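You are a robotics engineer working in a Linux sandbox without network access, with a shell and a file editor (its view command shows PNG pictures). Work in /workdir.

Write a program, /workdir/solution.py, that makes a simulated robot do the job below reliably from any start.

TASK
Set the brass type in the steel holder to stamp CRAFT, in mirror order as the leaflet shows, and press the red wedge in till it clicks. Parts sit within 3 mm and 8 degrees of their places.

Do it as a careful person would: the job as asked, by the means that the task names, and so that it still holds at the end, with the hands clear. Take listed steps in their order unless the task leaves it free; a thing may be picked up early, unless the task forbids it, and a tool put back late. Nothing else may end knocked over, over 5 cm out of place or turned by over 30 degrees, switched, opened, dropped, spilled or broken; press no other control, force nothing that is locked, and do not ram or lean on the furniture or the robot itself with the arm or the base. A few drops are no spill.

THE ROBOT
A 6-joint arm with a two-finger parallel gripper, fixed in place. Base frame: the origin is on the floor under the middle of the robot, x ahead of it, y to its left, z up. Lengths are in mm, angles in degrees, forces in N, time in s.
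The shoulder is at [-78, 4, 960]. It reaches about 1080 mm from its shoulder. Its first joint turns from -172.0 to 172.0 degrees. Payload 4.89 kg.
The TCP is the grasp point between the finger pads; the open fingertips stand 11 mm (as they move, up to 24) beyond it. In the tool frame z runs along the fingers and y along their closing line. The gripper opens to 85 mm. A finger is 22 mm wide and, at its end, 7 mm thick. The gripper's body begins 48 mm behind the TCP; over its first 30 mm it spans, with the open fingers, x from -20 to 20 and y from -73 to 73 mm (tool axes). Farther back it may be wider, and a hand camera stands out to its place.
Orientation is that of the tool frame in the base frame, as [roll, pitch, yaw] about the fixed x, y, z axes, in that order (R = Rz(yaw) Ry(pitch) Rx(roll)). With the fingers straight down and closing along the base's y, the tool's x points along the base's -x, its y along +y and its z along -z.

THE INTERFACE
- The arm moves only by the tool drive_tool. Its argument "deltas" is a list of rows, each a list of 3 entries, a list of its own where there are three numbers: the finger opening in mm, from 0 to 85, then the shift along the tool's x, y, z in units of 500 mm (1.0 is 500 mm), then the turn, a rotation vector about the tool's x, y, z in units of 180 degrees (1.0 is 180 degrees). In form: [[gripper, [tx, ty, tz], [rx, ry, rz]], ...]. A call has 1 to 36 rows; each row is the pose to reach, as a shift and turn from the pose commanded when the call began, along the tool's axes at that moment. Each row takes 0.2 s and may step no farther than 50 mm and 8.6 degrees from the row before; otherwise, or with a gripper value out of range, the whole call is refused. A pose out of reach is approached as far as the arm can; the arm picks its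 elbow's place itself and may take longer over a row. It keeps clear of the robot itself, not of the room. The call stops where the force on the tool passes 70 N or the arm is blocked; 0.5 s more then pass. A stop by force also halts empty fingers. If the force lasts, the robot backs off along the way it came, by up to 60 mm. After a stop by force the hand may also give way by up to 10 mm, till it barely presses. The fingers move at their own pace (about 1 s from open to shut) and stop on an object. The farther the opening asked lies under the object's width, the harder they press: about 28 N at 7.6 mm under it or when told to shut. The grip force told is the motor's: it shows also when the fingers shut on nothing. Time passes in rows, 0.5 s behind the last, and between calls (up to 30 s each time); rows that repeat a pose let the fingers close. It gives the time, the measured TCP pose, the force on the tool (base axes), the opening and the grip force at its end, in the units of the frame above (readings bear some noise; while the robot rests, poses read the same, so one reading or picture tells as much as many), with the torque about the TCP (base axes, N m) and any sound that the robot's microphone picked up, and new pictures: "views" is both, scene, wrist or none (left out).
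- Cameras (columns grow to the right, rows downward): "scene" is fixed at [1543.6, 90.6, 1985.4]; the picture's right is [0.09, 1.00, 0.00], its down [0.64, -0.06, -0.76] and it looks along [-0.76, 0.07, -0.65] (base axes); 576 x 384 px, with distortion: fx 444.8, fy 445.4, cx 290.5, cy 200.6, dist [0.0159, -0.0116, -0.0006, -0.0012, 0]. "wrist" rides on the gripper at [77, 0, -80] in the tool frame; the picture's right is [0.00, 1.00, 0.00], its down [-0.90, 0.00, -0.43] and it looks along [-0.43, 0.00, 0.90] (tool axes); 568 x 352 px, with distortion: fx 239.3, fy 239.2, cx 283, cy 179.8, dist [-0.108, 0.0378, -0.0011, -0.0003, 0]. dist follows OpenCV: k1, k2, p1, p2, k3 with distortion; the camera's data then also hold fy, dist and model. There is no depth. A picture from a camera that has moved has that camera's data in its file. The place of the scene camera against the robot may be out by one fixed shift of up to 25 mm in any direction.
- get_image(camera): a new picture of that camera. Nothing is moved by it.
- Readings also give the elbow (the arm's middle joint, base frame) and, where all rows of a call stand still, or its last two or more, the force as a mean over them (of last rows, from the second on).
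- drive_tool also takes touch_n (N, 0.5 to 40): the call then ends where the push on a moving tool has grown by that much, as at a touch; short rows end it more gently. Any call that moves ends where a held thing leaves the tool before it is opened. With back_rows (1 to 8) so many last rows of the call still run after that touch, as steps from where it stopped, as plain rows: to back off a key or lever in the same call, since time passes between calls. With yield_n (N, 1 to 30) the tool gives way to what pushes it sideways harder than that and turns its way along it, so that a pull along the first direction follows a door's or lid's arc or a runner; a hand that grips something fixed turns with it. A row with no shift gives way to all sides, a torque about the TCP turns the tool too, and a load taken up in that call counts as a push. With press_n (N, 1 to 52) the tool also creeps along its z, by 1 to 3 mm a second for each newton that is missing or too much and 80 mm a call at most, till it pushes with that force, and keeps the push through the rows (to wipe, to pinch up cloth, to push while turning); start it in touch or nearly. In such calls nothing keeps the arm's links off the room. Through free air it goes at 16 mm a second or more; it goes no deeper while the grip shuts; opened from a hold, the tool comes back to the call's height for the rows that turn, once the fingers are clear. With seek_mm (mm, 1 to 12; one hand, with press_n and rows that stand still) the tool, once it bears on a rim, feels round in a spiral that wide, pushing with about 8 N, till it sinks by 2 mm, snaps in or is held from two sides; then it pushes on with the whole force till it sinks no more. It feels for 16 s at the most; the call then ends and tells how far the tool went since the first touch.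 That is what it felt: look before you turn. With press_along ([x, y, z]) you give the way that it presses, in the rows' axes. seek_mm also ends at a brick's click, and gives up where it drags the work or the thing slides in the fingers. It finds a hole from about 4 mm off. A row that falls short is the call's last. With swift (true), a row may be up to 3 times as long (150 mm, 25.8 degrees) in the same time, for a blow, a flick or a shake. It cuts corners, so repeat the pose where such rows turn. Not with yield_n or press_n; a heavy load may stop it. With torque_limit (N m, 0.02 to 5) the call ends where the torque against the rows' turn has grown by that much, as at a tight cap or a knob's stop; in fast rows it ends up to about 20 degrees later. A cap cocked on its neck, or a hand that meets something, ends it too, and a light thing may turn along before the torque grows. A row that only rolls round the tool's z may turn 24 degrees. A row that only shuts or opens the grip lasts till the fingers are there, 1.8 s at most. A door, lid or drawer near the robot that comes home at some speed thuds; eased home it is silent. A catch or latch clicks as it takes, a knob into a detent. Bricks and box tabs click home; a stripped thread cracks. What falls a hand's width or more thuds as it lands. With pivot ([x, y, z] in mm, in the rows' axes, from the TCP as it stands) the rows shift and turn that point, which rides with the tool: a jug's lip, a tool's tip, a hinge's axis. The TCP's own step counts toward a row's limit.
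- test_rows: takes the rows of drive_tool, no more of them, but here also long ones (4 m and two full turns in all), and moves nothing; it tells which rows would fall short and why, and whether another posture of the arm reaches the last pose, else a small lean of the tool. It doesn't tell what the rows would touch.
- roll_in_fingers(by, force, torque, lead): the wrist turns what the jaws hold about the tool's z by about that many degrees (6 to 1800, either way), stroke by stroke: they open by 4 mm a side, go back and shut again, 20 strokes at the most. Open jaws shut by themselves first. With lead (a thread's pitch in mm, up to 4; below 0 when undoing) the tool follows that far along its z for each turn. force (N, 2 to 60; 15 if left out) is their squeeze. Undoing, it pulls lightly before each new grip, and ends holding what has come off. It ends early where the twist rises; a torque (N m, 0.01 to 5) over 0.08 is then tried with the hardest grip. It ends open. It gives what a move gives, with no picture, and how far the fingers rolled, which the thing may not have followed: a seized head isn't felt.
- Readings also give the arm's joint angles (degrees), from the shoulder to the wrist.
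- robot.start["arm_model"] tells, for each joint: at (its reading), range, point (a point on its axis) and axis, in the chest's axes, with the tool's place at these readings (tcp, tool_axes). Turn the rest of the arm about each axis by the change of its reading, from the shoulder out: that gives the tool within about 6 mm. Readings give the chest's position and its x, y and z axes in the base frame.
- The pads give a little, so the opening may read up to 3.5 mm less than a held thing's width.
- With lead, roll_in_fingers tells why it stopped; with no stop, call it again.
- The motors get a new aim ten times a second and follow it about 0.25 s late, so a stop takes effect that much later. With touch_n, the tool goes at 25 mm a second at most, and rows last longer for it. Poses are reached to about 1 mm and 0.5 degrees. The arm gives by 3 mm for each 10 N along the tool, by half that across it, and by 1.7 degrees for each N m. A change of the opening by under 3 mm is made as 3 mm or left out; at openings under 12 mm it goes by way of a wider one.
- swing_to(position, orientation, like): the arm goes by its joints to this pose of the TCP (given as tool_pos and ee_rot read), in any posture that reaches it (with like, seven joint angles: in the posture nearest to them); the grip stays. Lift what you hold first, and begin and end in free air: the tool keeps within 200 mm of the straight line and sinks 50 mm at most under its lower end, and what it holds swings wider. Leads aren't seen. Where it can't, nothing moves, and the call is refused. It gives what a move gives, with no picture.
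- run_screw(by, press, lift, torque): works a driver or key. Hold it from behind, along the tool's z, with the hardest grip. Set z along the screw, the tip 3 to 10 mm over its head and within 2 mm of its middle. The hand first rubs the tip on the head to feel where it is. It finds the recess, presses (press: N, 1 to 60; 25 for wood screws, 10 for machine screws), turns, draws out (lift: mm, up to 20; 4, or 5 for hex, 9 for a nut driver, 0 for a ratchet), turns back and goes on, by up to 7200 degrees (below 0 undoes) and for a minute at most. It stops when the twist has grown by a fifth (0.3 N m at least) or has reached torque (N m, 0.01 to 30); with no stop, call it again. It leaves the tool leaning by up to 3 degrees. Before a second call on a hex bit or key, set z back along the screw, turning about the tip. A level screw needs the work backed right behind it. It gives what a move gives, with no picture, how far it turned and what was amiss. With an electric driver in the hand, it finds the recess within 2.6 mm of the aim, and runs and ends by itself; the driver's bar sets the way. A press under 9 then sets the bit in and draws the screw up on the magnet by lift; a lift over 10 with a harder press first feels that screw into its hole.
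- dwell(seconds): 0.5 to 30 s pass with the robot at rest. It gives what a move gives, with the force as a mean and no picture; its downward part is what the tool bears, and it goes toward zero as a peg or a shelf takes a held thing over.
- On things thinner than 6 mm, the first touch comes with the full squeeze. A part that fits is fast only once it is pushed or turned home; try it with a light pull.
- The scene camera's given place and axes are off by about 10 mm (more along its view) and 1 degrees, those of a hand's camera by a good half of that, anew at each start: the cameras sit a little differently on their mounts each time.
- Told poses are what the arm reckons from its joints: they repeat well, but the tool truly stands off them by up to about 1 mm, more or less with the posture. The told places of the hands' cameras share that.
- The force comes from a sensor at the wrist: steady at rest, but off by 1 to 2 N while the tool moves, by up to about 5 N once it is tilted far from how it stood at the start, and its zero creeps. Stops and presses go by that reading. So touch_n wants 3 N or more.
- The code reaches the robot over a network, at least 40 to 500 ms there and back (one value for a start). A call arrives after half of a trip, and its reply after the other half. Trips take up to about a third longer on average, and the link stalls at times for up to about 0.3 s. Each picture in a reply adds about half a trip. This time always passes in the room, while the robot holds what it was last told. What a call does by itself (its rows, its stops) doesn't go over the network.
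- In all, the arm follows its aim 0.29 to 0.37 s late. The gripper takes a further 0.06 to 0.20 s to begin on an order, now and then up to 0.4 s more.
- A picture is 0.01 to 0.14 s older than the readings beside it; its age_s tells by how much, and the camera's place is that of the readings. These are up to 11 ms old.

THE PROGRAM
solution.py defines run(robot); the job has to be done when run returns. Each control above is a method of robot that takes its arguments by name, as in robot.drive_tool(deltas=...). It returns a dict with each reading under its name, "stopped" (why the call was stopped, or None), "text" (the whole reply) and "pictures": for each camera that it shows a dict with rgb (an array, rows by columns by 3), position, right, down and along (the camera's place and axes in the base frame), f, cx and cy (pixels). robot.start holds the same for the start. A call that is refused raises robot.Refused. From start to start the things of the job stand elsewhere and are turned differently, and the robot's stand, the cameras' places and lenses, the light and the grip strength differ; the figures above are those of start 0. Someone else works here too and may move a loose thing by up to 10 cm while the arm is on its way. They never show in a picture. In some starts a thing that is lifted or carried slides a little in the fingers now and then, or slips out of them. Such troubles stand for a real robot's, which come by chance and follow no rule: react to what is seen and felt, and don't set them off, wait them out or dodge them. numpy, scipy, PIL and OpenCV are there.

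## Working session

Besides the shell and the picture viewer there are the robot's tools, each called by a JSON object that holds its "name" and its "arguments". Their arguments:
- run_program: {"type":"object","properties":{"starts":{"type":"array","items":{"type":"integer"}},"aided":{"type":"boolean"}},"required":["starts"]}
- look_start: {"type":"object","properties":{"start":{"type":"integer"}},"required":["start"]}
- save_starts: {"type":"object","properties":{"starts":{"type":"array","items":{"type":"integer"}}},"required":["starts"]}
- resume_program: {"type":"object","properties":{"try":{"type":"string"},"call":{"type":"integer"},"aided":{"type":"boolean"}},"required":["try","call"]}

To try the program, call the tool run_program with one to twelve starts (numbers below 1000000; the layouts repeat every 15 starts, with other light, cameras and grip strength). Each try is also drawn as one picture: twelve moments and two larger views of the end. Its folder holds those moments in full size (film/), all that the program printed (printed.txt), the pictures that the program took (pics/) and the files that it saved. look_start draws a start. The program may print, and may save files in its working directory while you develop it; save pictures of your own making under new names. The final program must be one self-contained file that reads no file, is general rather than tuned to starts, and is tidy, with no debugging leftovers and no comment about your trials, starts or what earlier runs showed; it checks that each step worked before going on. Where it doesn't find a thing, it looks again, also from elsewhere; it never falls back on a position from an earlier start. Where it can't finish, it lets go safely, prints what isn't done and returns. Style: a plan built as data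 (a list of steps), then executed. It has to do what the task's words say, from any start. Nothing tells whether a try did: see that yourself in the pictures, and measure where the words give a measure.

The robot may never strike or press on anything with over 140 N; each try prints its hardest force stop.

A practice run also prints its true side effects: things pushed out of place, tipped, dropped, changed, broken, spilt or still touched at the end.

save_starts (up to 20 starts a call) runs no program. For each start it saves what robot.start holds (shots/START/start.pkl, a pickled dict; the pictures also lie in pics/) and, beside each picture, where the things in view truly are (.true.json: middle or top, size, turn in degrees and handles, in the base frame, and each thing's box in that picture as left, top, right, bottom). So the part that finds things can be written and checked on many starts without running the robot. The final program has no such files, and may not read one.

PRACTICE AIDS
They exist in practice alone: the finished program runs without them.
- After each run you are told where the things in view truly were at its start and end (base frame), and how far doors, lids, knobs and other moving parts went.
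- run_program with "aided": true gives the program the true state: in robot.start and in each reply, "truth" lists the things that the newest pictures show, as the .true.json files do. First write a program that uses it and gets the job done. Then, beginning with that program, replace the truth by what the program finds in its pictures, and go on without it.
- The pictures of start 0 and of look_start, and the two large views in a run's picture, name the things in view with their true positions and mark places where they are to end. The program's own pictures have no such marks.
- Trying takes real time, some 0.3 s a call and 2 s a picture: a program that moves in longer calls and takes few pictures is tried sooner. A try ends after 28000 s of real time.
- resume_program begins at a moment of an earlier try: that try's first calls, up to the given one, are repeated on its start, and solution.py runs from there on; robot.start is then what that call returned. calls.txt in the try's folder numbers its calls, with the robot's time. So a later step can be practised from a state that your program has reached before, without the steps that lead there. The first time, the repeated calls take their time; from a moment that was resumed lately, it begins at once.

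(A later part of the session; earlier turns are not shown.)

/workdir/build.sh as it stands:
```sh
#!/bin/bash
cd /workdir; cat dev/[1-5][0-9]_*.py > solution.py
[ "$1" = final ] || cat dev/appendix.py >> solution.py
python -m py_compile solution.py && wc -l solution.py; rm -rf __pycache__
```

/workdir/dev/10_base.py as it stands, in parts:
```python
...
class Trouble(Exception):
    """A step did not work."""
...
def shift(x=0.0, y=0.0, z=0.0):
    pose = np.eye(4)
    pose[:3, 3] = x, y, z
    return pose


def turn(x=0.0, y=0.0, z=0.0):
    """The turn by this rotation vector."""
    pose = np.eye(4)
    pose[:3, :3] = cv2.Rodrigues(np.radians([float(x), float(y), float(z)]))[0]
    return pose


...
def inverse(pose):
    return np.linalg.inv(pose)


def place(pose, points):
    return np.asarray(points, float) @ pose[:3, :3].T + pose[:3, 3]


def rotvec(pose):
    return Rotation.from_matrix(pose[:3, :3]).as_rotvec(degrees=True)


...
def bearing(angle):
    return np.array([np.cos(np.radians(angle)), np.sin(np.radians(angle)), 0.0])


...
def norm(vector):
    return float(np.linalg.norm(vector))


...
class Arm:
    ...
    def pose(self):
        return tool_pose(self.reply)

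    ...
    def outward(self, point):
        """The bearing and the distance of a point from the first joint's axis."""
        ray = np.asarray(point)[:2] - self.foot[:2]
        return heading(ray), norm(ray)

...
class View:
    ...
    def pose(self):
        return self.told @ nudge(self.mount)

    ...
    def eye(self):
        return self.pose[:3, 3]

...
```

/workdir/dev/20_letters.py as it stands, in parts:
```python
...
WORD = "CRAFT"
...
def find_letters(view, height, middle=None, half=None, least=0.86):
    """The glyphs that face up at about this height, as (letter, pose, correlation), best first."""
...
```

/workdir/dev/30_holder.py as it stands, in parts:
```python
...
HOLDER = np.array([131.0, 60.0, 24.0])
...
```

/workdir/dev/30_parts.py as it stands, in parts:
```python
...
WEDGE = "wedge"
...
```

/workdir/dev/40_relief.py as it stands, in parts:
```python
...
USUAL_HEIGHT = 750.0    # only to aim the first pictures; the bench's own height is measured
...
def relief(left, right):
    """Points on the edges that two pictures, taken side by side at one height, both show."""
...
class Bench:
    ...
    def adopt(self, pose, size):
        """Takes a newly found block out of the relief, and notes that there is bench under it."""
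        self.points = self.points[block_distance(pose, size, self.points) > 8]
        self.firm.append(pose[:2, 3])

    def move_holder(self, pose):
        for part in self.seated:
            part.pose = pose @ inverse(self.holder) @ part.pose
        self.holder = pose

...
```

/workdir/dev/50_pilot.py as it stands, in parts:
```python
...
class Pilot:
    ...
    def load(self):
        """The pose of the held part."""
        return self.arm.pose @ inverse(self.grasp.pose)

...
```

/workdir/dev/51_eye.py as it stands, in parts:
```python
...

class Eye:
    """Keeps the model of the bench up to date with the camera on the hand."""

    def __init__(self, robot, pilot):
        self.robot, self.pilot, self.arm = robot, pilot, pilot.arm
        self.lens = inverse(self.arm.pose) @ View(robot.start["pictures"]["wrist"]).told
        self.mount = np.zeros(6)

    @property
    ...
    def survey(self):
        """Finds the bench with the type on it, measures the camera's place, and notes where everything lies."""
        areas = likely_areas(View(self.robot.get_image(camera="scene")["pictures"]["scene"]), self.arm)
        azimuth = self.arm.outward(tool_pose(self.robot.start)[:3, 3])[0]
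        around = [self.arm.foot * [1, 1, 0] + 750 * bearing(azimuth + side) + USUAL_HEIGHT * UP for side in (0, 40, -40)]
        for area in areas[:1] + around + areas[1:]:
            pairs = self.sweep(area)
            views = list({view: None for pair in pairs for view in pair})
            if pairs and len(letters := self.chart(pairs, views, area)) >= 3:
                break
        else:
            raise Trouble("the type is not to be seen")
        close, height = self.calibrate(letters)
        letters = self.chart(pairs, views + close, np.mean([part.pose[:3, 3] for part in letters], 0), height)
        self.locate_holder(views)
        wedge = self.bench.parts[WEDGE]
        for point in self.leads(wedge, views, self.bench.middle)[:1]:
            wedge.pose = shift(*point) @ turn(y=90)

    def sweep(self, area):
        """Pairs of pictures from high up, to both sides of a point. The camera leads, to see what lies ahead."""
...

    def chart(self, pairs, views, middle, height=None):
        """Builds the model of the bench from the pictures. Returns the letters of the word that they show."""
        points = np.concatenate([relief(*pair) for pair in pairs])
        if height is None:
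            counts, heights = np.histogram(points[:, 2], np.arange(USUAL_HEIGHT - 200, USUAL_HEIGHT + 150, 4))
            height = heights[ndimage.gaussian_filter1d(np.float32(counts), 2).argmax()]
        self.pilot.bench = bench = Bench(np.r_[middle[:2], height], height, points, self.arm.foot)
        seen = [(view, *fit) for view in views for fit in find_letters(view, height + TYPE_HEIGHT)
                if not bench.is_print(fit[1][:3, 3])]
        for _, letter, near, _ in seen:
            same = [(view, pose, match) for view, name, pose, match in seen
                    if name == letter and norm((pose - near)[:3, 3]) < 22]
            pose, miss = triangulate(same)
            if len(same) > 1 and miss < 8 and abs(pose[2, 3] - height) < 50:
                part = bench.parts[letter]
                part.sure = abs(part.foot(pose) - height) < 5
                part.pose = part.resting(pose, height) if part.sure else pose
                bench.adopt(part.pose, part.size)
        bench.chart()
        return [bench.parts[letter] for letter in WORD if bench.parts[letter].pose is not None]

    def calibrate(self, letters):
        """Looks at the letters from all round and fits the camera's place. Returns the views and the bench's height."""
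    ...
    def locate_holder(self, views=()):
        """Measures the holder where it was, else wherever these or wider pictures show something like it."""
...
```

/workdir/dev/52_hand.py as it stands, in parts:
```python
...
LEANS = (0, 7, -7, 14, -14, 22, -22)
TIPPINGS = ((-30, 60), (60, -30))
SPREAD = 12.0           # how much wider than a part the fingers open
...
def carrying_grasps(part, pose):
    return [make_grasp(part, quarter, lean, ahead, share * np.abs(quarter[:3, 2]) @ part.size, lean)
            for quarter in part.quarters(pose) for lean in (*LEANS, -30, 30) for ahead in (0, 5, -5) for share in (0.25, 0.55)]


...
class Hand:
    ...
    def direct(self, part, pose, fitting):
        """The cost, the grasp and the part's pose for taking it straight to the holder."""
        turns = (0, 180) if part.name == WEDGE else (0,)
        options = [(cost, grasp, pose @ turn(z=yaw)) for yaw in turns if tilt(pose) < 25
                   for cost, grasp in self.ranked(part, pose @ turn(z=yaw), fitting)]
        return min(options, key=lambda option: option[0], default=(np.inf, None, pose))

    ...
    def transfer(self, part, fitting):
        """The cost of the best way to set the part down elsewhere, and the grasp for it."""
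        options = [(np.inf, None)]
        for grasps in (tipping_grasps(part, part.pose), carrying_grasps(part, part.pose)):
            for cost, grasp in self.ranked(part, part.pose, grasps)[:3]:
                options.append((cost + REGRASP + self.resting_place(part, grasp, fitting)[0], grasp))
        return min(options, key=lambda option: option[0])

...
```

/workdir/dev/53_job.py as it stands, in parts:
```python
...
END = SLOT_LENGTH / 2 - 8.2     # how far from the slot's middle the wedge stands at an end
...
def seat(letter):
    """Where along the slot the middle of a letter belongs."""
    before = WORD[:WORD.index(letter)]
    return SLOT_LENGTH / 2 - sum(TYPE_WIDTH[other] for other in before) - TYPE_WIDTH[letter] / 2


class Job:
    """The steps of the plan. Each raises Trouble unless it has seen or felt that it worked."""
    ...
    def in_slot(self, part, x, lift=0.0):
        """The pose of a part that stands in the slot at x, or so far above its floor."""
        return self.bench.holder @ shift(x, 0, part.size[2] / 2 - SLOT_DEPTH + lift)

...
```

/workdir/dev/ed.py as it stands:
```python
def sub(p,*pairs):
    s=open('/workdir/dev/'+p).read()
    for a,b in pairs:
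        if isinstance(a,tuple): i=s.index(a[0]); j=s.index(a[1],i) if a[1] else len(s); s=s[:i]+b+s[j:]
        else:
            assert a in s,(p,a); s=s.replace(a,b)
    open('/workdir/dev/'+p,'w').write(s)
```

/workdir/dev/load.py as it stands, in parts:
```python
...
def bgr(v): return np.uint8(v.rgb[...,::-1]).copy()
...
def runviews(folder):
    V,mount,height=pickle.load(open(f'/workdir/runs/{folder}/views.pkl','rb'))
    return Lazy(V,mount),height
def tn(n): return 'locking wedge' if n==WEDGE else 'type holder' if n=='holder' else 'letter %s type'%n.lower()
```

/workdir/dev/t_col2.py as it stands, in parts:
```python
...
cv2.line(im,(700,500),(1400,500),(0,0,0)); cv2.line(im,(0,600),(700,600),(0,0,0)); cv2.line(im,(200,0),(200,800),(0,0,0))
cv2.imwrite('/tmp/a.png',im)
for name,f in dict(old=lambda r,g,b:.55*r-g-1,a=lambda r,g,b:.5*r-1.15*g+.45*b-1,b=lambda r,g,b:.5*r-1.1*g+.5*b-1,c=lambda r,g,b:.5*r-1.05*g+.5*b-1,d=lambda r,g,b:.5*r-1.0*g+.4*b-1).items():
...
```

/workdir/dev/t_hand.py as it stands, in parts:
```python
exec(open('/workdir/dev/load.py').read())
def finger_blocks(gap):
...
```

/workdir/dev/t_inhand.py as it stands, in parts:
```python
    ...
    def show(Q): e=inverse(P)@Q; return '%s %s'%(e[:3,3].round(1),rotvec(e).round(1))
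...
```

{"name": "run_program", "arguments": {"starts": [1,11,12,2,3,4], "aided": true}}

```text
start 1: the program ran to its end; ended at 916 s after 481 calls; force stops 0; side effects: none; picture: runs/016_start1/film.png
truly, at the start (base frame, mm): type holder middle [268.0, 764.0, 752.0], turned 5.0 degrees; letter c type middle [152.0, 883.0, 752.0], turned 84.0 degrees; letter r type middle [218.0, 903.0, 752.0], turned -148.0 degrees; letter a type middle [197.0, 618.0, 752.0], turned 144.0 degrees; letter f type middle [69.0, 568.0, 752.0], turned -31.0 degrees; letter t type middle [242.0, 667.0, 752.0], turned 176.0 degrees; locking wedge middle [366.0, 656.0, 748.0], turned -142.0 degrees; letter e type middle [72.0, 715.0, 762.0], turned 0.0 degrees; type board middle [95.0, 740.0, 747.0], turned 0.0 degrees; letter j type middle [118.0, 815.0, 762.0], turned 0.0 degrees
truly, at the end (base frame, mm): type holder middle [269.0, 764.0, 752.0], turned 5.0 degrees; letter c type middle [312.0, 768.0, 766.0], turned 5.0 degrees; letter r type middle [293.0, 766.0, 766.0], turned 5.0 degrees; letter a type middle [274.0, 764.0, 766.0], turned 5.0 degrees; letter f type middle [257.0, 763.0, 766.0], turned 5.0 degrees; letter t type middle [242.0, 762.0, 766.0], turned 5.0 degrees; locking wedge middle [225.0, 760.0, 769.0], turned -175.0 degrees; letter j type middle [118.0, 815.0, 762.0], turned 0.0 degrees; type board middle [95.0, 740.0, 747.0], turned 0.0 degrees; letter g type middle [72.0, 765.0, 762.0], turned -180.0 degrees; letter e type middle [72.0, 715.0, 762.0], turned 0.0 degrees; leaflet middle [239.0, 1049.0, 873.0], turned 0.0 degrees; cracked strap middle [594.0, 964.0, 746.0], turned 8.0 degrees
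Could not find the type, the wedge and the holder: the type is not to be seen.
Could not stand the wedge aside: wedge slipped out of the fingers.
Could not set C: C slipped out of the fingers.
CRAFT is set and the wedge has clicked.

start 11: the program ran to its end; ended at 683 s after 395 calls; force stops 0; side effects: none; picture: runs/016_start11/film.png
truly, at the start (base frame, mm): type holder middle [419.0, 825.0, 752.0], turned -11.0 degrees; letter c type middle [432.0, 897.0, 752.0], turned 120.0 degrees; letter r type middle [422.0, 635.0, 752.0], turned -176.0 degrees; letter a type middle [218.0, 912.0, 752.0], turned 71.0 degrees; letter f type middle [367.0, 737.0, 752.0], turned -129.0 degrees; letter t type middle [355.0, 667.0, 752.0], turned -93.0 degrees; locking wedge middle [460.0, 715.0, 748.0], turned -139.0 degrees
truly, at the end (base frame, mm): type holder middle [419.0, 825.0, 752.0], turned -10.0 degrees; letter c type middle [461.0, 817.0, 766.0], turned -10.0 degrees; letter r type middle [443.0, 820.0, 766.0], turned -10.0 degrees; letter a type middle [424.0, 824.0, 766.0], turned -10.0 degrees; letter f type middle [407.0, 827.0, 766.0], turned -10.0 degrees; letter t type middle [393.0, 830.0, 766.0], turned -11.0 degrees; locking wedge middle [376.0, 833.0, 769.0], turned 169.0 degrees; letter j type middle [257.0, 867.0, 762.0], turned -4.0 degrees; type board middle [230.0, 793.0, 747.0], turned -4.0 degrees; letter g type middle [208.0, 820.0, 762.0], turned 176.0 degrees; letter e type middle [205.0, 770.0, 762.0], turned -4.0 degrees; leaflet middle [444.0, 1066.0, 873.0], turned -5.0 degrees; cracked strap middle [744.0, 1014.0, 746.0], turned 8.0 degrees
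CRAFT is set and the wedge has clicked.

start 12: the program ran to its end; ended at 763 s after 413 calls; force stops 0; side effects: none; picture: runs/016_start12/film.png
truly, at the start (base frame, mm): type holder middle [835.0, -408.0, 752.0], turned 2.0 degrees; letter c type middle [700.0, -366.0, 752.0], turned 75.0 degrees; letter r type middle [795.0, -297.0, 752.0], turned 69.0 degrees; letter a type middle [695.0, -112.0, 752.0], turned -157.0 degrees; letter f type middle [802.0, -251.0, 752.0], turned -20.0 degrees; letter t type middle [846.0, -342.0, 752.0], turned -57.0 degrees; locking wedge middle [952.0, -343.0, 748.0], turned 129.0 degrees
truly, at the end (base frame, mm): type holder middle [836.0, -408.0, 752.0], turned 2.0 degrees; letter c type middle [879.0, -406.0, 766.0], turned 2.0 degrees; letter r type middle [861.0, -407.0, 766.0], turned 2.0 degrees; letter a type middle [841.0, -407.0, 766.0], turned 2.0 degrees; letter f type middle [824.0, -408.0, 766.0], turned 2.0 degrees; letter t type middle [810.0, -409.0, 766.0], turned 2.0 degrees; locking wedge middle [793.0, -409.0, 769.0], turned 2.0 degrees; letter j type middle [915.0, -168.0, 762.0], turned -90.0 degrees; type board middle [840.0, -145.0, 747.0], turned -90.0 degrees; letter e type middle [815.0, -122.0, 762.0], turned -90.0 degrees; letter g type middle [865.0, -122.0, 762.0], turned 90.0 degrees; leaflet middle [1106.0, -330.0, 873.0], turned -92.0 degrees; cracked strap middle [1064.0, -644.0, 746.0], turned -82.0 degrees; scrap tray middle [1060.0, -750.0, 752.0], turned -90.0 degrees
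Could not feel which end of the slot takes the wedge: wedge slipped out of the fingers.
CRAFT is set and the wedge has clicked.

start 2: the program ran to its end; ended at 801 s after 389 calls; force stops 0; side effects: none; picture: runs/016_start2/film.png
truly, at the start (base frame, mm): type holder middle [792.0, -264.0, 752.0], turned -178.0 degrees; letter c type middle [832.0, -66.0, 752.0], turned 157.0 degrees; letter r type middle [909.0, -259.0, 752.0], turned 72.0 degrees; letter a type middle [905.0, -392.0, 752.0], turned -123.0 degrees; letter f type middle [977.0, -85.0, 752.0], turned 14.0 degrees; letter t type middle [666.0, -236.0, 752.0], turned 142.0 degrees; locking wedge middle [875.0, -341.0, 748.0], turned 11.0 degrees; letter e type middle [815.0, -122.0, 762.0], turned -90.0 degrees; type board middle [840.0, -145.0, 747.0], turned -90.0 degrees; letter g type middle [865.0, -122.0, 762.0], turned 90.0 degrees
truly, at the end (base frame, mm): type holder middle [792.0, -264.0, 752.0], turned -179.0 degrees; letter c type middle [749.0, -265.0, 766.0], turned -179.0 degrees; letter r type middle [767.0, -264.0, 766.0], turned -179.0 degrees; letter a type middle [787.0, -264.0, 766.0], turned -179.0 degrees; letter t type middle [666.0, -236.0, 752.0], turned 142.0 degrees; locking wedge middle [847.0, -342.0, 755.0], turned 60.0 degrees; letter e type middle [815.0, -122.0, 762.0], turned -90.0 degrees; type board middle [840.0, -145.0, 747.0], turned -90.0 degrees; letter g type middle [865.0, -122.0, 762.0], turned 90.0 degrees; letter j type middle [915.0, -168.0, 762.0], turned -90.0 degrees; leaflet middle [1070.0, -327.0, 873.0], turned -90.0 degrees
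Could not set F: the fingers can't get at F.
Could not set F: the fingers can't get at F.
Could not set F: the fingers can't get at F.
Could not set F: the fingers can't get at F.
Could not set F: the fingers can't get at F.
Could not set F: the fingers can't get at F.
Could not set F: the fingers can't get at F.
Could not set F: the fingers can't get at F.
Could not set F: the fingers can't get at F.
Could not set F: the fingers can't get at F.
Could not set F: the fingers can't get at F.
Could not set F: the fingers can't get at F.
Could not set F: the fingers can't get at F.
Could not set F: the fingers can't get at F.
Not done: set F; set T; put the wedge in; press the wedge till it clicks; look the work over.

start 3: the program ran to its end; ended at 668 s after 368 calls; force stops 0; side effects: none; picture: runs/016_start3/film.png
truly, at the start (base frame, mm): type holder middle [348.0, 737.0, 752.0], turned 128.0 degrees; letter c type middle [186.0, 566.0, 752.0], turned -47.0 degrees; letter r type middle [233.0, 597.0, 752.0], turned 7.0 degrees; letter a type middle [482.0, 758.0, 752.0], turned 64.0 degrees; letter f type middle [414.0, 609.0, 752.0], turned 60.0 degrees; letter t type middle [499.0, 673.0, 752.0], turned 131.0 degrees; locking wedge middle [312.0, 610.0, 748.0], turned 54.0 degrees; letter e type middle [172.0, 715.0, 762.0], turned 0.0 degrees; letter g type middle [172.0, 765.0, 762.0], turned -180.0 degrees; type board middle [195.0, 740.0, 747.0], turned 0.0 degrees; letter j type middle [218.0, 815.0, 762.0], turned 0.0 degrees
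truly, at the end (base frame, mm): type holder middle [348.0, 737.0, 752.0], turned 128.0 degrees; letter c type middle [321.0, 771.0, 766.0], turned 128.0 degrees; letter r type middle [333.0, 757.0, 766.0], turned 128.0 degrees; letter a type middle [344.0, 741.0, 766.0], turned 128.0 degrees; letter f type middle [355.0, 728.0, 766.0], turned 128.0 degrees; letter t type middle [364.0, 716.0, 766.0], turned 128.0 degrees; locking wedge middle [374.0, 703.0, 769.0], turned -52.0 degrees; type board middle [195.0, 740.0, 747.0], turned 0.0 degrees; letter e type middle [172.0, 715.0, 762.0], turned 0.0 degrees; leaflet middle [401.0, 980.0, 873.0], turned -1.0 degrees; cracked strap middle [694.0, 964.0, 746.0], turned 8.0 degrees
CRAFT is set and the wedge has clicked.

start 4: the program ran to its end; ended at 705 s after 408 calls; force stops 0; side effects: none; picture: runs/016_start4/film.png
truly, at the start (base frame, mm): type holder middle [367.0, 844.0, 752.0], turned 102.0 degrees; letter c type middle [468.0, 811.0, 752.0], turned -126.0 degrees; letter r type middle [188.0, 635.0, 752.0], turned -126.0 degrees; letter a type middle [332.0, 741.0, 752.0], turned 28.0 degrees; letter f type middle [371.0, 636.0, 752.0], turned -153.0 degrees; letter t type middle [275.0, 804.0, 752.0], turned 97.0 degrees; locking wedge middle [400.0, 706.0, 748.0], turned -90.0 degrees; letter e type middle [172.0, 765.0, 762.0], turned 0.0 degrees; type board middle [195.0, 790.0, 747.0], turned 0.0 degrees; letter g type middle [172.0, 815.0, 762.0], turned -180.0 degrees; letter j type middle [218.0, 865.0, 762.0], turned 0.0 degrees
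truly, at the end (base frame, mm): type holder middle [366.0, 844.0, 752.0], turned 102.0 degrees; letter c type middle [357.0, 886.0, 766.0], turned 102.0 degrees; letter r type middle [361.0, 868.0, 766.0], turned 102.0 degrees; letter a type middle [365.0, 849.0, 766.0], turned 102.0 degrees; letter f type middle [369.0, 833.0, 766.0], turned 102.0 degrees; letter t type middle [372.0, 819.0, 766.0], turned 102.0 degrees; locking wedge middle [375.0, 802.0, 769.0], turned -78.0 degrees; letter j type middle [218.0, 865.0, 762.0], turned 0.0 degrees; type board middle [195.0, 790.0, 747.0], turned 0.0 degrees; letter g type middle [172.0, 815.0, 762.0], turned -180.0 degrees; letter e type middle [172.0, 765.0, 762.0], turned 0.0 degrees; leaflet middle [390.0, 1053.0, 873.0], turned -5.0 degrees
Could not set R: R slipped out of the fingers.
CRAFT is set and the wedge has clicked.
```

```bash
cd /workdir; cut -c1-220 runs/016_start2/dev.log | grep -v " look " | awk '/set_letter F/{c++} c>=1' | head -24; echo; head -30 runs/016_start1/dev.log | cut -c1-200
```

```text
 553.6 set_letter F ...
 556.4       refit F v73  q 0.977 (array([-0.6, -0.3,  0. ]), array([ 0. ,  0. , -0.6])) [[977.7 -84.8 752.1] yaw 13.1 tilt 0.0] TRUE [977.0, -85.0, 752.0] yaw 14.0 tilt 0
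 560.1       refit F v74  q 0.550 None None TRUE [1031.0, -79.0, 752.0] yaw 14.0 tilt 0
 560.1     pick F G([[-8.7 -0.  24.8] yaw 180.0 tilt 173.0] w22 c4.0 dn-7) -> False gap 34.3
 585.9         read_glyph -> [[1031.5  -78.7  751.7] yaw 14.1 tilt 0.6] 
 585.9       examine F [977.7 -84.8 752.1] -> True [[1031.5  -78.7  752.1] yaw 14.1 tilt 0.0]TRUE [1031.0, -79.0, 752.0] yaw 14.0 tilt 0
 585.9     locate F -> None 
 585.9     transfer -> (inf, None) 
 585.9   fetch RAISED Trouble("the fingers can't get at F")
 585.9 set_letter F RAISED Trouble("the fingers can't get at F")
 585.9 recover  ...
 587.9   put_by  ...
 602.0     fit_holder -> ([[ 792.5 -264.3  764.6] yaw -178.9 tilt 0.0], 0.88) TRUE [792.0, -264.0, 752.0] yaw -179.0 tilt 0
 602.0   locate_holder -> None 
 602.0 set_letter F ...
 602.0     transfer -> (inf, None) 
 602.0   fetch RAISED Trouble("the fingers can't get at F")
 602.0 set_letter F RAISED Trouble("the fingers can't get at F")
 602.0 recover  ...
 603.6   put_by  ...
 617.2     fit_holder -> ([[ 792.6 -264.2  764.6] yaw -178.8 tilt 0.0], 0.88) TRUE [792.0, -264.0, 752.0] yaw -179.0 tilt 0
 617.2   locate_holder -> None 
 617.2 set_letter F ...
 617.2     transfer -> (inf, None) 

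   0.0 survey  ...
  21.1   chart -> (T) h 802.0
  54.3   chart -> (C, F) h 746.0
  88.1   chart -> (F) h 738.0
 119.5   chart -> () h 734.0
 153.7   chart -> () h 758.0
 153.7 survey  RAISED Trouble('the type is not to be seen')
 153.7 recover  ...
 153.7 survey  ...
 198.2   chart -> (T) h 802.0
 233.3   chart -> (C, A, F) h 742.0
 248.6     look [200.5 620.4 774.1] 122.25 0 150 0 -> v56 
 252.6     look [200.5 620.4 774.1] 212.25 20 150 0 -> v57 
 256.8     look [200.5 620.4 774.1] 302.25 0 150 0 -> v58 
 260.8     look [200.5 620.4 774.1] 392.25 20 150 0 -> v59 
 264.0     look [200.5 620.4 774.1] 347.25 -15 200 20 -> v60 
 268.1     look [200.5 620.4 774.1] 257.25 0 220 15 -> v61 
 272.1     look [200.5 620.4 774.1] 167.25 -15 200 20 -> v62 
 272.1     fit_mount -> (763.51, 0.12) 
 272.1     fit_mount -> (763.40, 0.12) 
 272.1   calibrate -> ((v56, v57, v58, v59..), 740.40) [ 3.  -3.7 -4.2  0.3  0.5 -0.3]
 272.1   chart -> (C, R, A, F..) h 740.4
 296.1     look [268.6 764.2 764.4] 4.00 0 175 12 -> v63 
 302.7     look [268.6 764.2 764.4] 184.00 0 175 12 -> v64 
 302.7     fit_holder -> ([[268.3 764.1 764.4] yaw 4.9 tilt 0.0], 0.93) TRUE [268.0, 764.0, 752.0] yaw 5.0 tilt 0
 302.7   locate_holder -> None 
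 302.7   leads wedge (v48, v49, v50, v51..) [144.6 690.2 740.4] -> ([363.3 657.8 750.4], [  80.9 1061.9  750.4]) 
 302.7 find_catch  ...
 304.9         look [363.3 657.8 750.4] -> v65 
 309.2         look [366.8 656.8 750.4] 303.93 -> v66 
```

View /workdir/runs/016_start2/film.png

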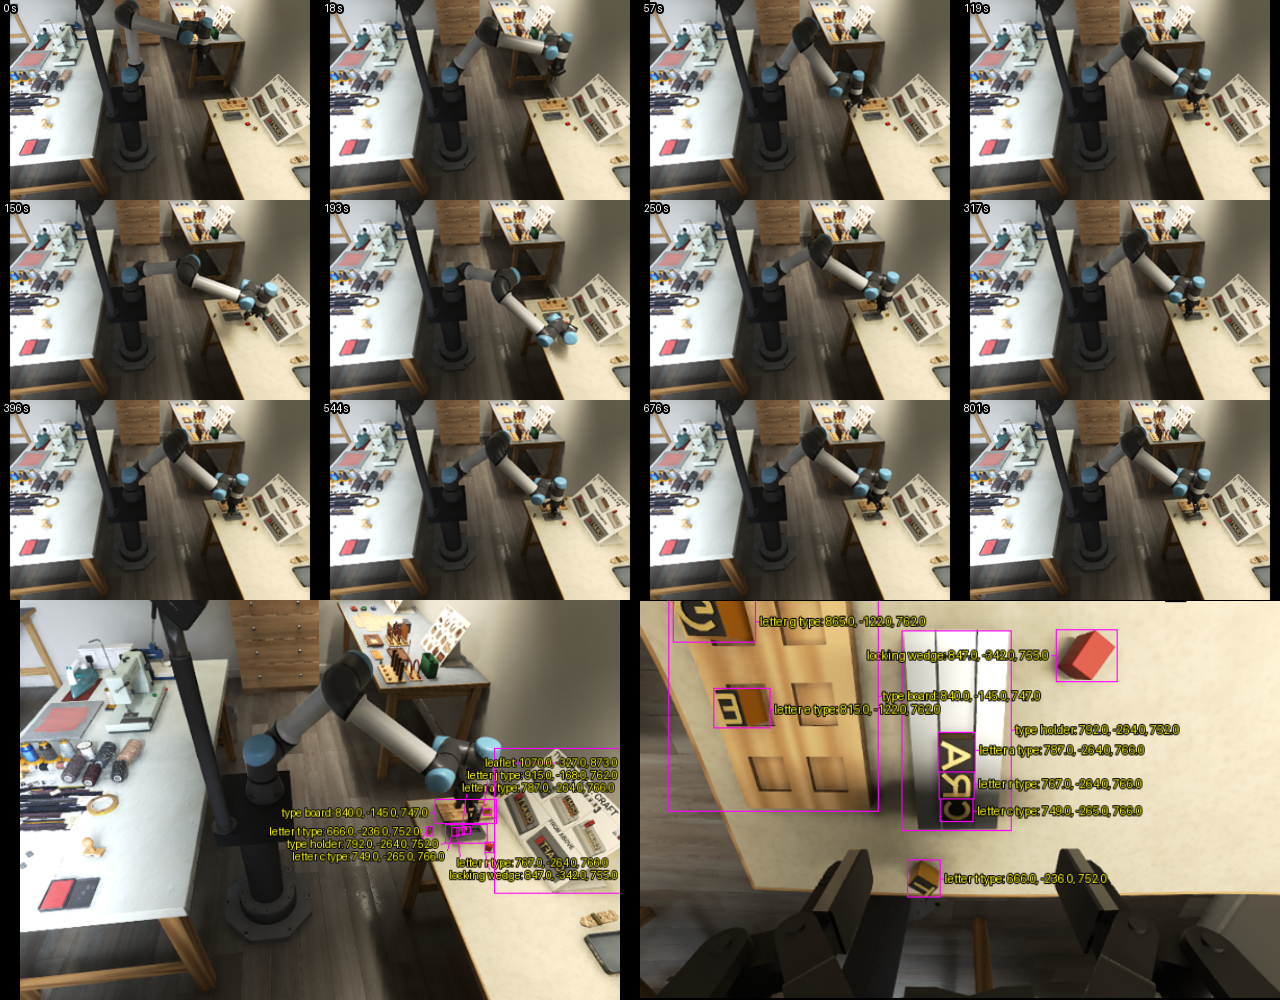

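```bash
cd /workdir && cat dev/t_hand.py; cat dev/mont.py; cat > dev/t_v.py <<'EOF'
exec(open('/workdir/dev/load.py').read())
V,h=runviews(sys.argv[1]); ks=[int(a) for a in sys.argv[2:]]
if len(ks)==2 and ks[1]<0: ks=list(range(ks[0],ks[0]-ks[1]))
ims=[]
for k in ks:
    im=bgr(V[k]); 
    if len(ks)>6: im=cv2.resize(im,None,fx=.65,fy=.65,interpolation=cv2.INTER_AREA)
    cv2.putText(im,str(k),(4,18),0,.6,(0,0,255),2); ims.append(im)
n=4 if len(ks)>6 else min(len(ks),2 if len(ks)<5 else 3)
while len(ims)%n: ims.append(ims[0]*0)
cv2.imwrite('/tmp/a.png',np.vstack([np.hstack(ims[i:i+n]) for i in range(0,len(ims),n)]))
EOF
python dev/t_v.py 016_start1 0 -16
```

```text
exec(open('/workdir/dev/load.py').read())
def finger_blocks(gap):
    tip, pad = fingertip(gap), gap / 2
    sections = [(tip, 11, pad, pad + 7), (tip - 9, 11, pad, pad + 7.5), (tip - 22, 11, pad, pad + 15),
                (tip - 40, 12, pad, pad + 19), (tip - 48, 16, 0.8 * pad, pad + 31), (-62, 19, 0.4 * pad, 53 + 0.47 * pad)]
    rings = [corners((-x, inner), (x, outer)) for _, x, inner, outer in sections]
    rings = [np.c_[ring, np.full(4, section[0])] for ring, section in zip(rings, sections)]
    return [np.r_[a, b] * [1, side, 1] for a, b in zip(rings[:-1], rings[1:]) for side in (1, -1)]
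start,L=pickle.load(open('runs/007_start13/log.pkl','rb'))
vs=[View(o['pictures']['wrist'],mounts[13],tool_pose(r),r['finger_gap']) for n,o,r in L if n in('w','w over','end')]
s,D=data(6); vs+=[D[0][1],D[13][1]]
s,D=data(3); vs+=[D[13][1]]
ims=[]
for v in vs:
    im=cv2.resize(np.uint8(255*(bgr(v)/255.)**.55),None,fx=1.5,fy=1.5)
    for b in finger_blocks(v.gap):
        h=cv2.convexHull(np.int32(v.project(place(v.tool,b))*1.5)); cv2.polylines(im,[h],True,(0,255,0),1)
    ims.append(im[200:])
montage(ims,'pics/m.png',2,1)
import sys,cv2,numpy as np
def montage(ims,out,cols=2,scale=1,labels=None):
    ims=[cv2.resize(i,None,fx=scale,fy=scale,interpolation=cv2.INTER_CUBIC) for i in ims]
    H=max(i.shape[0] for i in ims); W=max(i.shape[1] for i in ims); rows=(len(ims)+cols-1)//cols
    M=np.zeros((rows*(H+2),cols*(W+2),3),np.uint8)
    for k,i in enumerate(ims):
        if i.ndim==2: i=cv2.cvtColor(i,cv2.COLOR_GRAY2BGR)
        y,x=(k//cols)*(H+2),(k%cols)*(W+2); M[y:y+i.shape[0],x:x+i.shape[1]]=i
        if labels: cv2.putText(M,str(labels[k]),(x+3,y+13),0,0.45,(0,255,0),1)
    cv2.imwrite(out,M)
if __name__=='__main__':
    out,cols,scale=sys.argv[1],int(sys.argv[2]),float(sys.argv[3])
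    montage([cv2.imread(f) for f in sys.argv[4:]],out,cols,scale,[f.split('/')[-1] for f in sys.argv[4:]])
```

View /tmp/a.png

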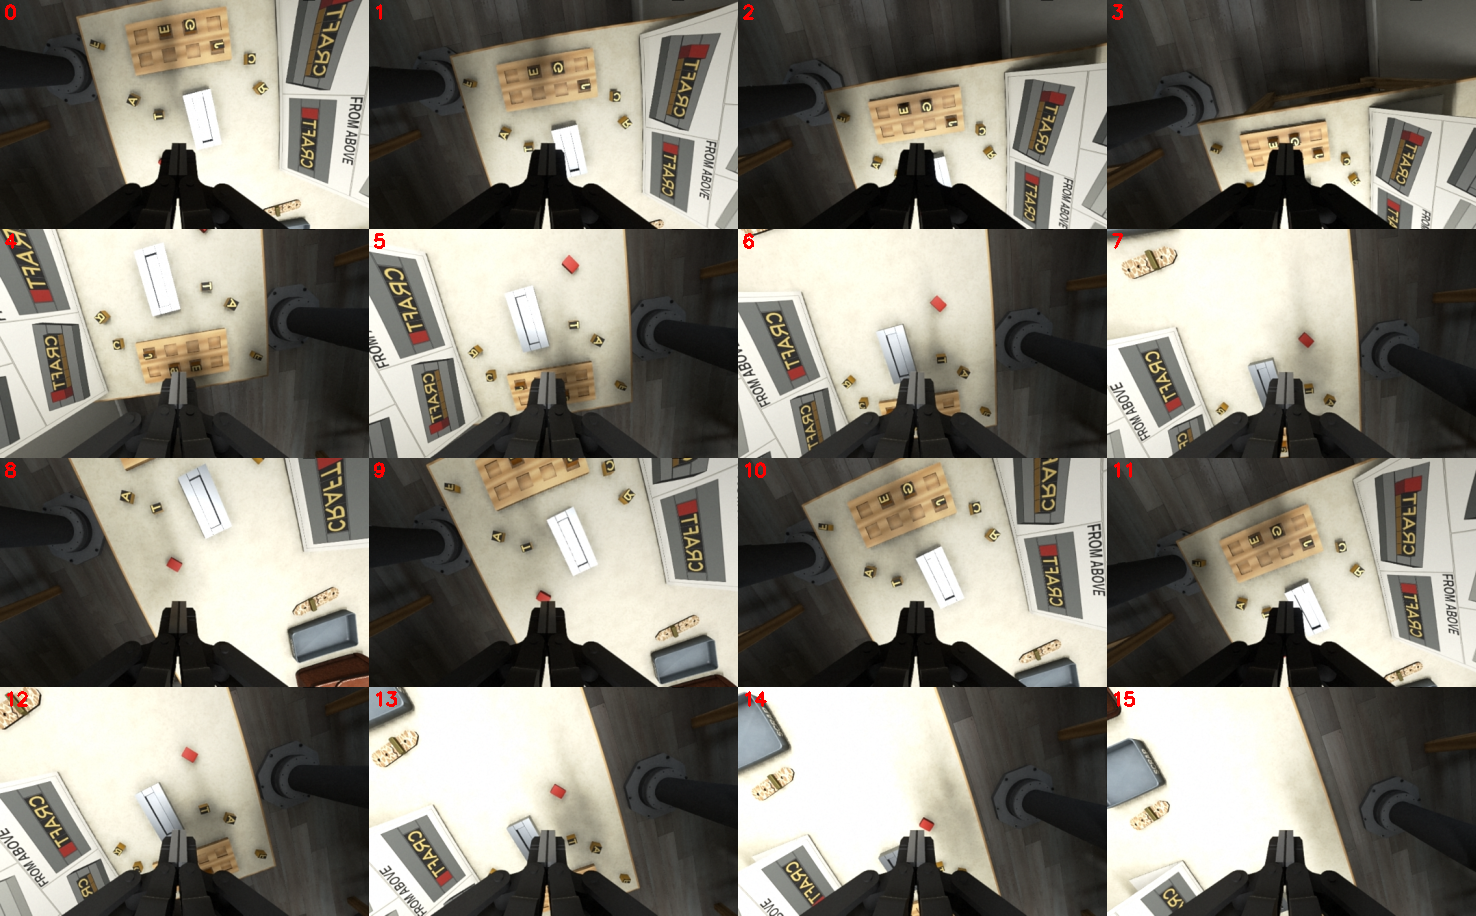

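```bash
cd /workdir && cat > dev/t_sv.py <<'EOF'
exec(open('/workdir/dev/load.py').read())
import re
for f in sys.argv[1:]:
    V,h=runviews(f); t0=float(re.search(r'([\d.]+)\s+chart',open(f'runs/{f}/dev.log').read())[1])
    vs=[V[k] for k in range(8) if V.V[k]['t']<=t0+.1]
    for v in vs: v.mount=np.zeros(6)
    pairs=[(a,b) for a,b in zip(vs,vs[1:]) if norm(rotvec(inverse(a.told)@b.told))<3]
    pts=np.concatenate([relief(*p) for p in pairs])
    mid=np.mean([vs[0].tool[:3,3],vs[1].tool[:3,3]],0)
    out=[]
    for sig in (1e4,200,130):
        w=np.exp(-(np.linalg.norm((pts-mid)[:,:2],axis=1)/sig)**2)
        c,hs=np.histogram(pts[:,2],np.arange(550,900,4),weights=w); c=ndimage.gaussian_filter1d(c,2); k=c.argmax()
        far=np.abs(hs[:-1]-hs[k])>24
        out.append('%d(%.2f)'%(hs[k],c[far].max()/c[k]))
    H=hs[k]; T=vs[-1].truth; sc={l:[] for l in WORD}; fp=[]
    for v in vs:
        for l,p,m in find_letters(v,H+10,least=.7):
            t=T.get(tn(l)); 
            if t and norm(p[:2,3]-t['centre'][:2])<30:
                if l in WORD: sc[l].append(m)
            elif m>.78: fp.append('%s%.2f'%(l,m))
    print(f,len(vs),*out,' '.join(l+':'+','.join('%.0f'%(100*m) for m in sorted(sc[l])[::-1][:3]) for l in WORD),'FP',*sorted(fp,key=lambda s:s[1:])[::-1][:6])
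EOF
python dev/t_sv.py $(cd runs; ls -d 016* 015_start5 015_start7 014_start0 014_start13)
```

```text
014_start0 8 754(0.61) 754(0.19) 754(0.08) C:96,96,96 R:97,97,96 A:97,96,94 F:96,95,92 T:97,97,96 FP J0.96 J0.96 J0.95 J0.95 J0.95 J0.95
014_start13 8 758(0.93) 762(0.28) 762(0.08) C:96,95,95 R:97,96,95 A:97,96,96 F:96,94,93 T:97,97,96 FP J0.96 J0.95 J0.95 J0.95 J0.95 J0.95
015_start5 8 758(0.86) 762(0.26) 762(0.09) C:96,95,95 R:95,94,94 A:98,98,97 F:98,97 T:98,97,97 FP J0.96 J0.95 J0.95 J0.95 J0.94 T0.94
015_start7 8 750(0.92) 750(0.15) 750(0.10) C:97,97,96 R:97,97,96 A:98,97,97 F:97,96,95 T:97,97,97 FP J0.96 J0.96 J0.95 J0.95 J0.93 J0.93
016_start1 8 802(0.91) 750(0.26) 750(0.06) C:96,96,96 R:96,95,94 A:97,97,97 F:96,95,95 T:97,97,96 FP J0.96 J0.96 J0.96 J0.95 J0.95 J0.95
016_start11 8 762(0.69) 766(0.12) 766(0.10) C:96,95,94 R:96,96,96 A:98,97,96 F:95,95,94 T:97,97,97 FP J0.95 J0.93 J0.93 J0.93 J0.92 J0.92
016_start12 8 742(0.88) 742(0.18) 742(0.09) C:97,96,95 R:96,96,94 A:97,97,96 F:96,96,95 T:97,97,97 FP J0.96 J0.96 J0.95 J0.95 J0.95 J0.95
016_start2 8 742(0.66) 746(0.21) 746(0.08) C:97,97,95 R:95,95,95 A:97,96,96 F:97,97,96 T:98,98,97 FP J0.96 J0.95 J0.95 J0.95 J0.95 J0.95
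016_start3 8 746(0.72) 750(0.33) 754(0.13) C:96,95,94 R:96,95,93 A:95,93,93 F:94,94,94 T:95,94 FP J0.95 J0.94 J0.94 J0.94 J0.94 J0.94
016_start4 8 750(0.66) 758(0.43) 754(0.35) C:92,92,91 R:97,95,94 A:97,95,95 F:95,95,95 T:98,96,94 FP J0.96 J0.96 J0.94 J0.94 J0.94 J0.94
```

```bash
cd /workdir && python - <<'EOF'
exec(open('dev/ed.py').read())
sub('51_eye.py',
 (('        for area in areas[:1] + around + areas[1:]:','        self.locate_holder(views)'),'''        for area in areas[:1] + around + areas[1:]:
            pairs = self.sweep(area)
            letters = self.chart(pairs, [], area)
            if 0 < len(letters) < 4:
                pairs += self.sweep(middle_of(letters))
                letters = self.chart(pairs, [], middle_of(letters))
            if len(letters) > 1:
                break
        else:
            raise Trouble("the type is not to be seen")
        close, height = self.calibrate(letters)
        self.chart(pairs, close, middle_of(letters), height)
        views = views_of(pairs)
'''),
 ('''    def chart(self, pairs, views, middle, height=None):
        """Builds the model of the bench from the pictures. Returns the letters of the word that they show."""
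        points = np.concatenate([relief(*pair) for pair in pairs])
        if height is None:
            counts, heights = np.histogram(points[:, 2], np.arange(USUAL_HEIGHT - 200, USUAL_HEIGHT + 150, 4))
''','''    def chart(self, pairs, close, middle, height=None):
        """Builds the model of the bench from the pictures. Returns the letters of the word that they show."""
        points, views = np.concatenate([relief(*pair) for pair in pairs]), views_of(pairs) + close
        if height is None:
            near = np.exp(-((points - middle)[:, :2] ** 2).sum(1) / 170 ** 2)
            counts, heights = np.histogram(points[:, 2], USUAL_HEIGHT + np.arange(-200, 150, 4), weights=near)
'''),
 ('''class Eye:''','''def middle_of(parts):
    return np.mean([part.pose[:3, 3] for part in parts], 0)


def views_of(pairs):
    return list(dict.fromkeys(itertools.chain(*pairs)))


class Eye:'''))
sub('52_hand.py',("for lean in (*LEANS, -30, 30) for ahead","for lean in (*LEANS, *STEEP_LEANS)\n            for ahead"),
 ("TIPPINGS =","STEEP_LEANS = (30, -30, 38, -38, 46, -46, 55, -55)\nTIPPINGS ="))
EOF
cat > dev/fake.py <<'EOF'
exec(open('/workdir/dev/load.py').read())
import re
class FakeRobot:
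    Refused=RuntimeError
    def __init__(s,start): s.start=start
def fakejob(f):
    s=int(f.split('start')[1])%15; start=pickle.load(open(f'/workdir/data/{s}.pkl','rb'))[0]
    V,h=runviews(f); t0=float(re.search(r'([\d.]+)\s+chart',open(f'/workdir/runs/{f}/dev.log').read())[1])
    vs=[V[k] for k in range(8) if V.V[k]['t']<=t0+.1]
    pairs=[(a,b) for a,b in zip(vs,vs[1:]) if norm(rotvec(inverse(a.told)@b.told))<3]
    job=Job(FakeRobot(start)); T=V.V[14]['truth']
    job.eye.chart(pairs,[],np.mean([T[tn(l)]['centre'] for l in WORD],0),h); b=job.bench
    t=T['type holder']; b.move_holder(shift(*t['centre'][:2],h+24)@turn(z=t['yaw'])); b.adopt(b.holder@shift(z=-12),HOLDER)
    t=T['locking wedge']; w=b.parts[WEDGE]; w.pose=shift(*t['centre'])@turn(z=t['yaw'])@turn(y=90); b.adopt(w.pose,w.size); b.chart()
    return job
EOF
cat > dev/t_far.py <<'EOF'
exec(open('/workdir/dev/fake.py').read())
rng=np.random.default_rng(1)
for f in sys.argv[1:]:
    job=fakejob(f); b=job.bench; hand=job.hand; res=[]; t0=time.time()
    print(f,'foot',job.arm.foot,'hand',job.arm.hand)
    for name in [*WORD,WEDGE]:
        part=b.parts[name]; home=part.pose
        fitting=hand.fitting(part,[job.in_slot(part,-END if name==WEDGE else seat(name)-5,8)])
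        for k in range(7):
            az=job.arm.outward(home[:3,3])[0]
            d=100*bearing(az) if k==0 else rng.uniform(40,100)*bearing(rng.uniform(0,360))
            part.pose=shift(*(home[:3,3]+d))@turn(z=rng.uniform(0,360))@shift(*-home[:3,3])@home
            room=b.room(place(part.pose,part.box),part).min()
            if room<3: continue
            c=hand.direct(part,part.pose,fitting)[0]
            if c==np.inf:
                c,g=hand.transfer(part,fitting)
                if c==np.inf or c>50: print('  ',name,'r %.0f room %.0f cost %.0f'%(job.arm.outward(part.pose[:3,3])[1],room,c))
            res.append(c<np.inf)
        part.pose=home
    print('  ok',sum(res),'of',len(res),'%.0fs'%(time.time()-t0))
EOF
python dev/t_far.py 016_start2 016_start12 016_start4 016_start11 015_start7 015_start5
```

```text
016_start2 foot [ 60.    0.  959.7] hand 241.95454752774438
   F r 958 room 6 cost inf
  ok 26 of 27 5s
016_start12 foot [ 60.   0. 960.] hand 242.0994666748531
  ok 30 of 30 6s
016_start4 foot [ 59.9  -0.1 960.1] hand 242.0995597849051
  ok 32 of 32 11s
016_start11 foot [ 60.   -0.1 960.2] hand 241.98220469090586
   C r 1046 room 5 cost inf
  ok 25 of 26 8s
015_start7 foot [ 60.    0.1 960.2] hand 241.98915176885032
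  ok 34 of 34 9s
015_start5 foot [ 60.1   0.1 960. ] hand 242.08728659331115
   F r 981 room 19 cost inf
  ok 28 of 29 7s
```

```bash
cd /workdir && ./build.sh
```

```text
1839 solution.py
```

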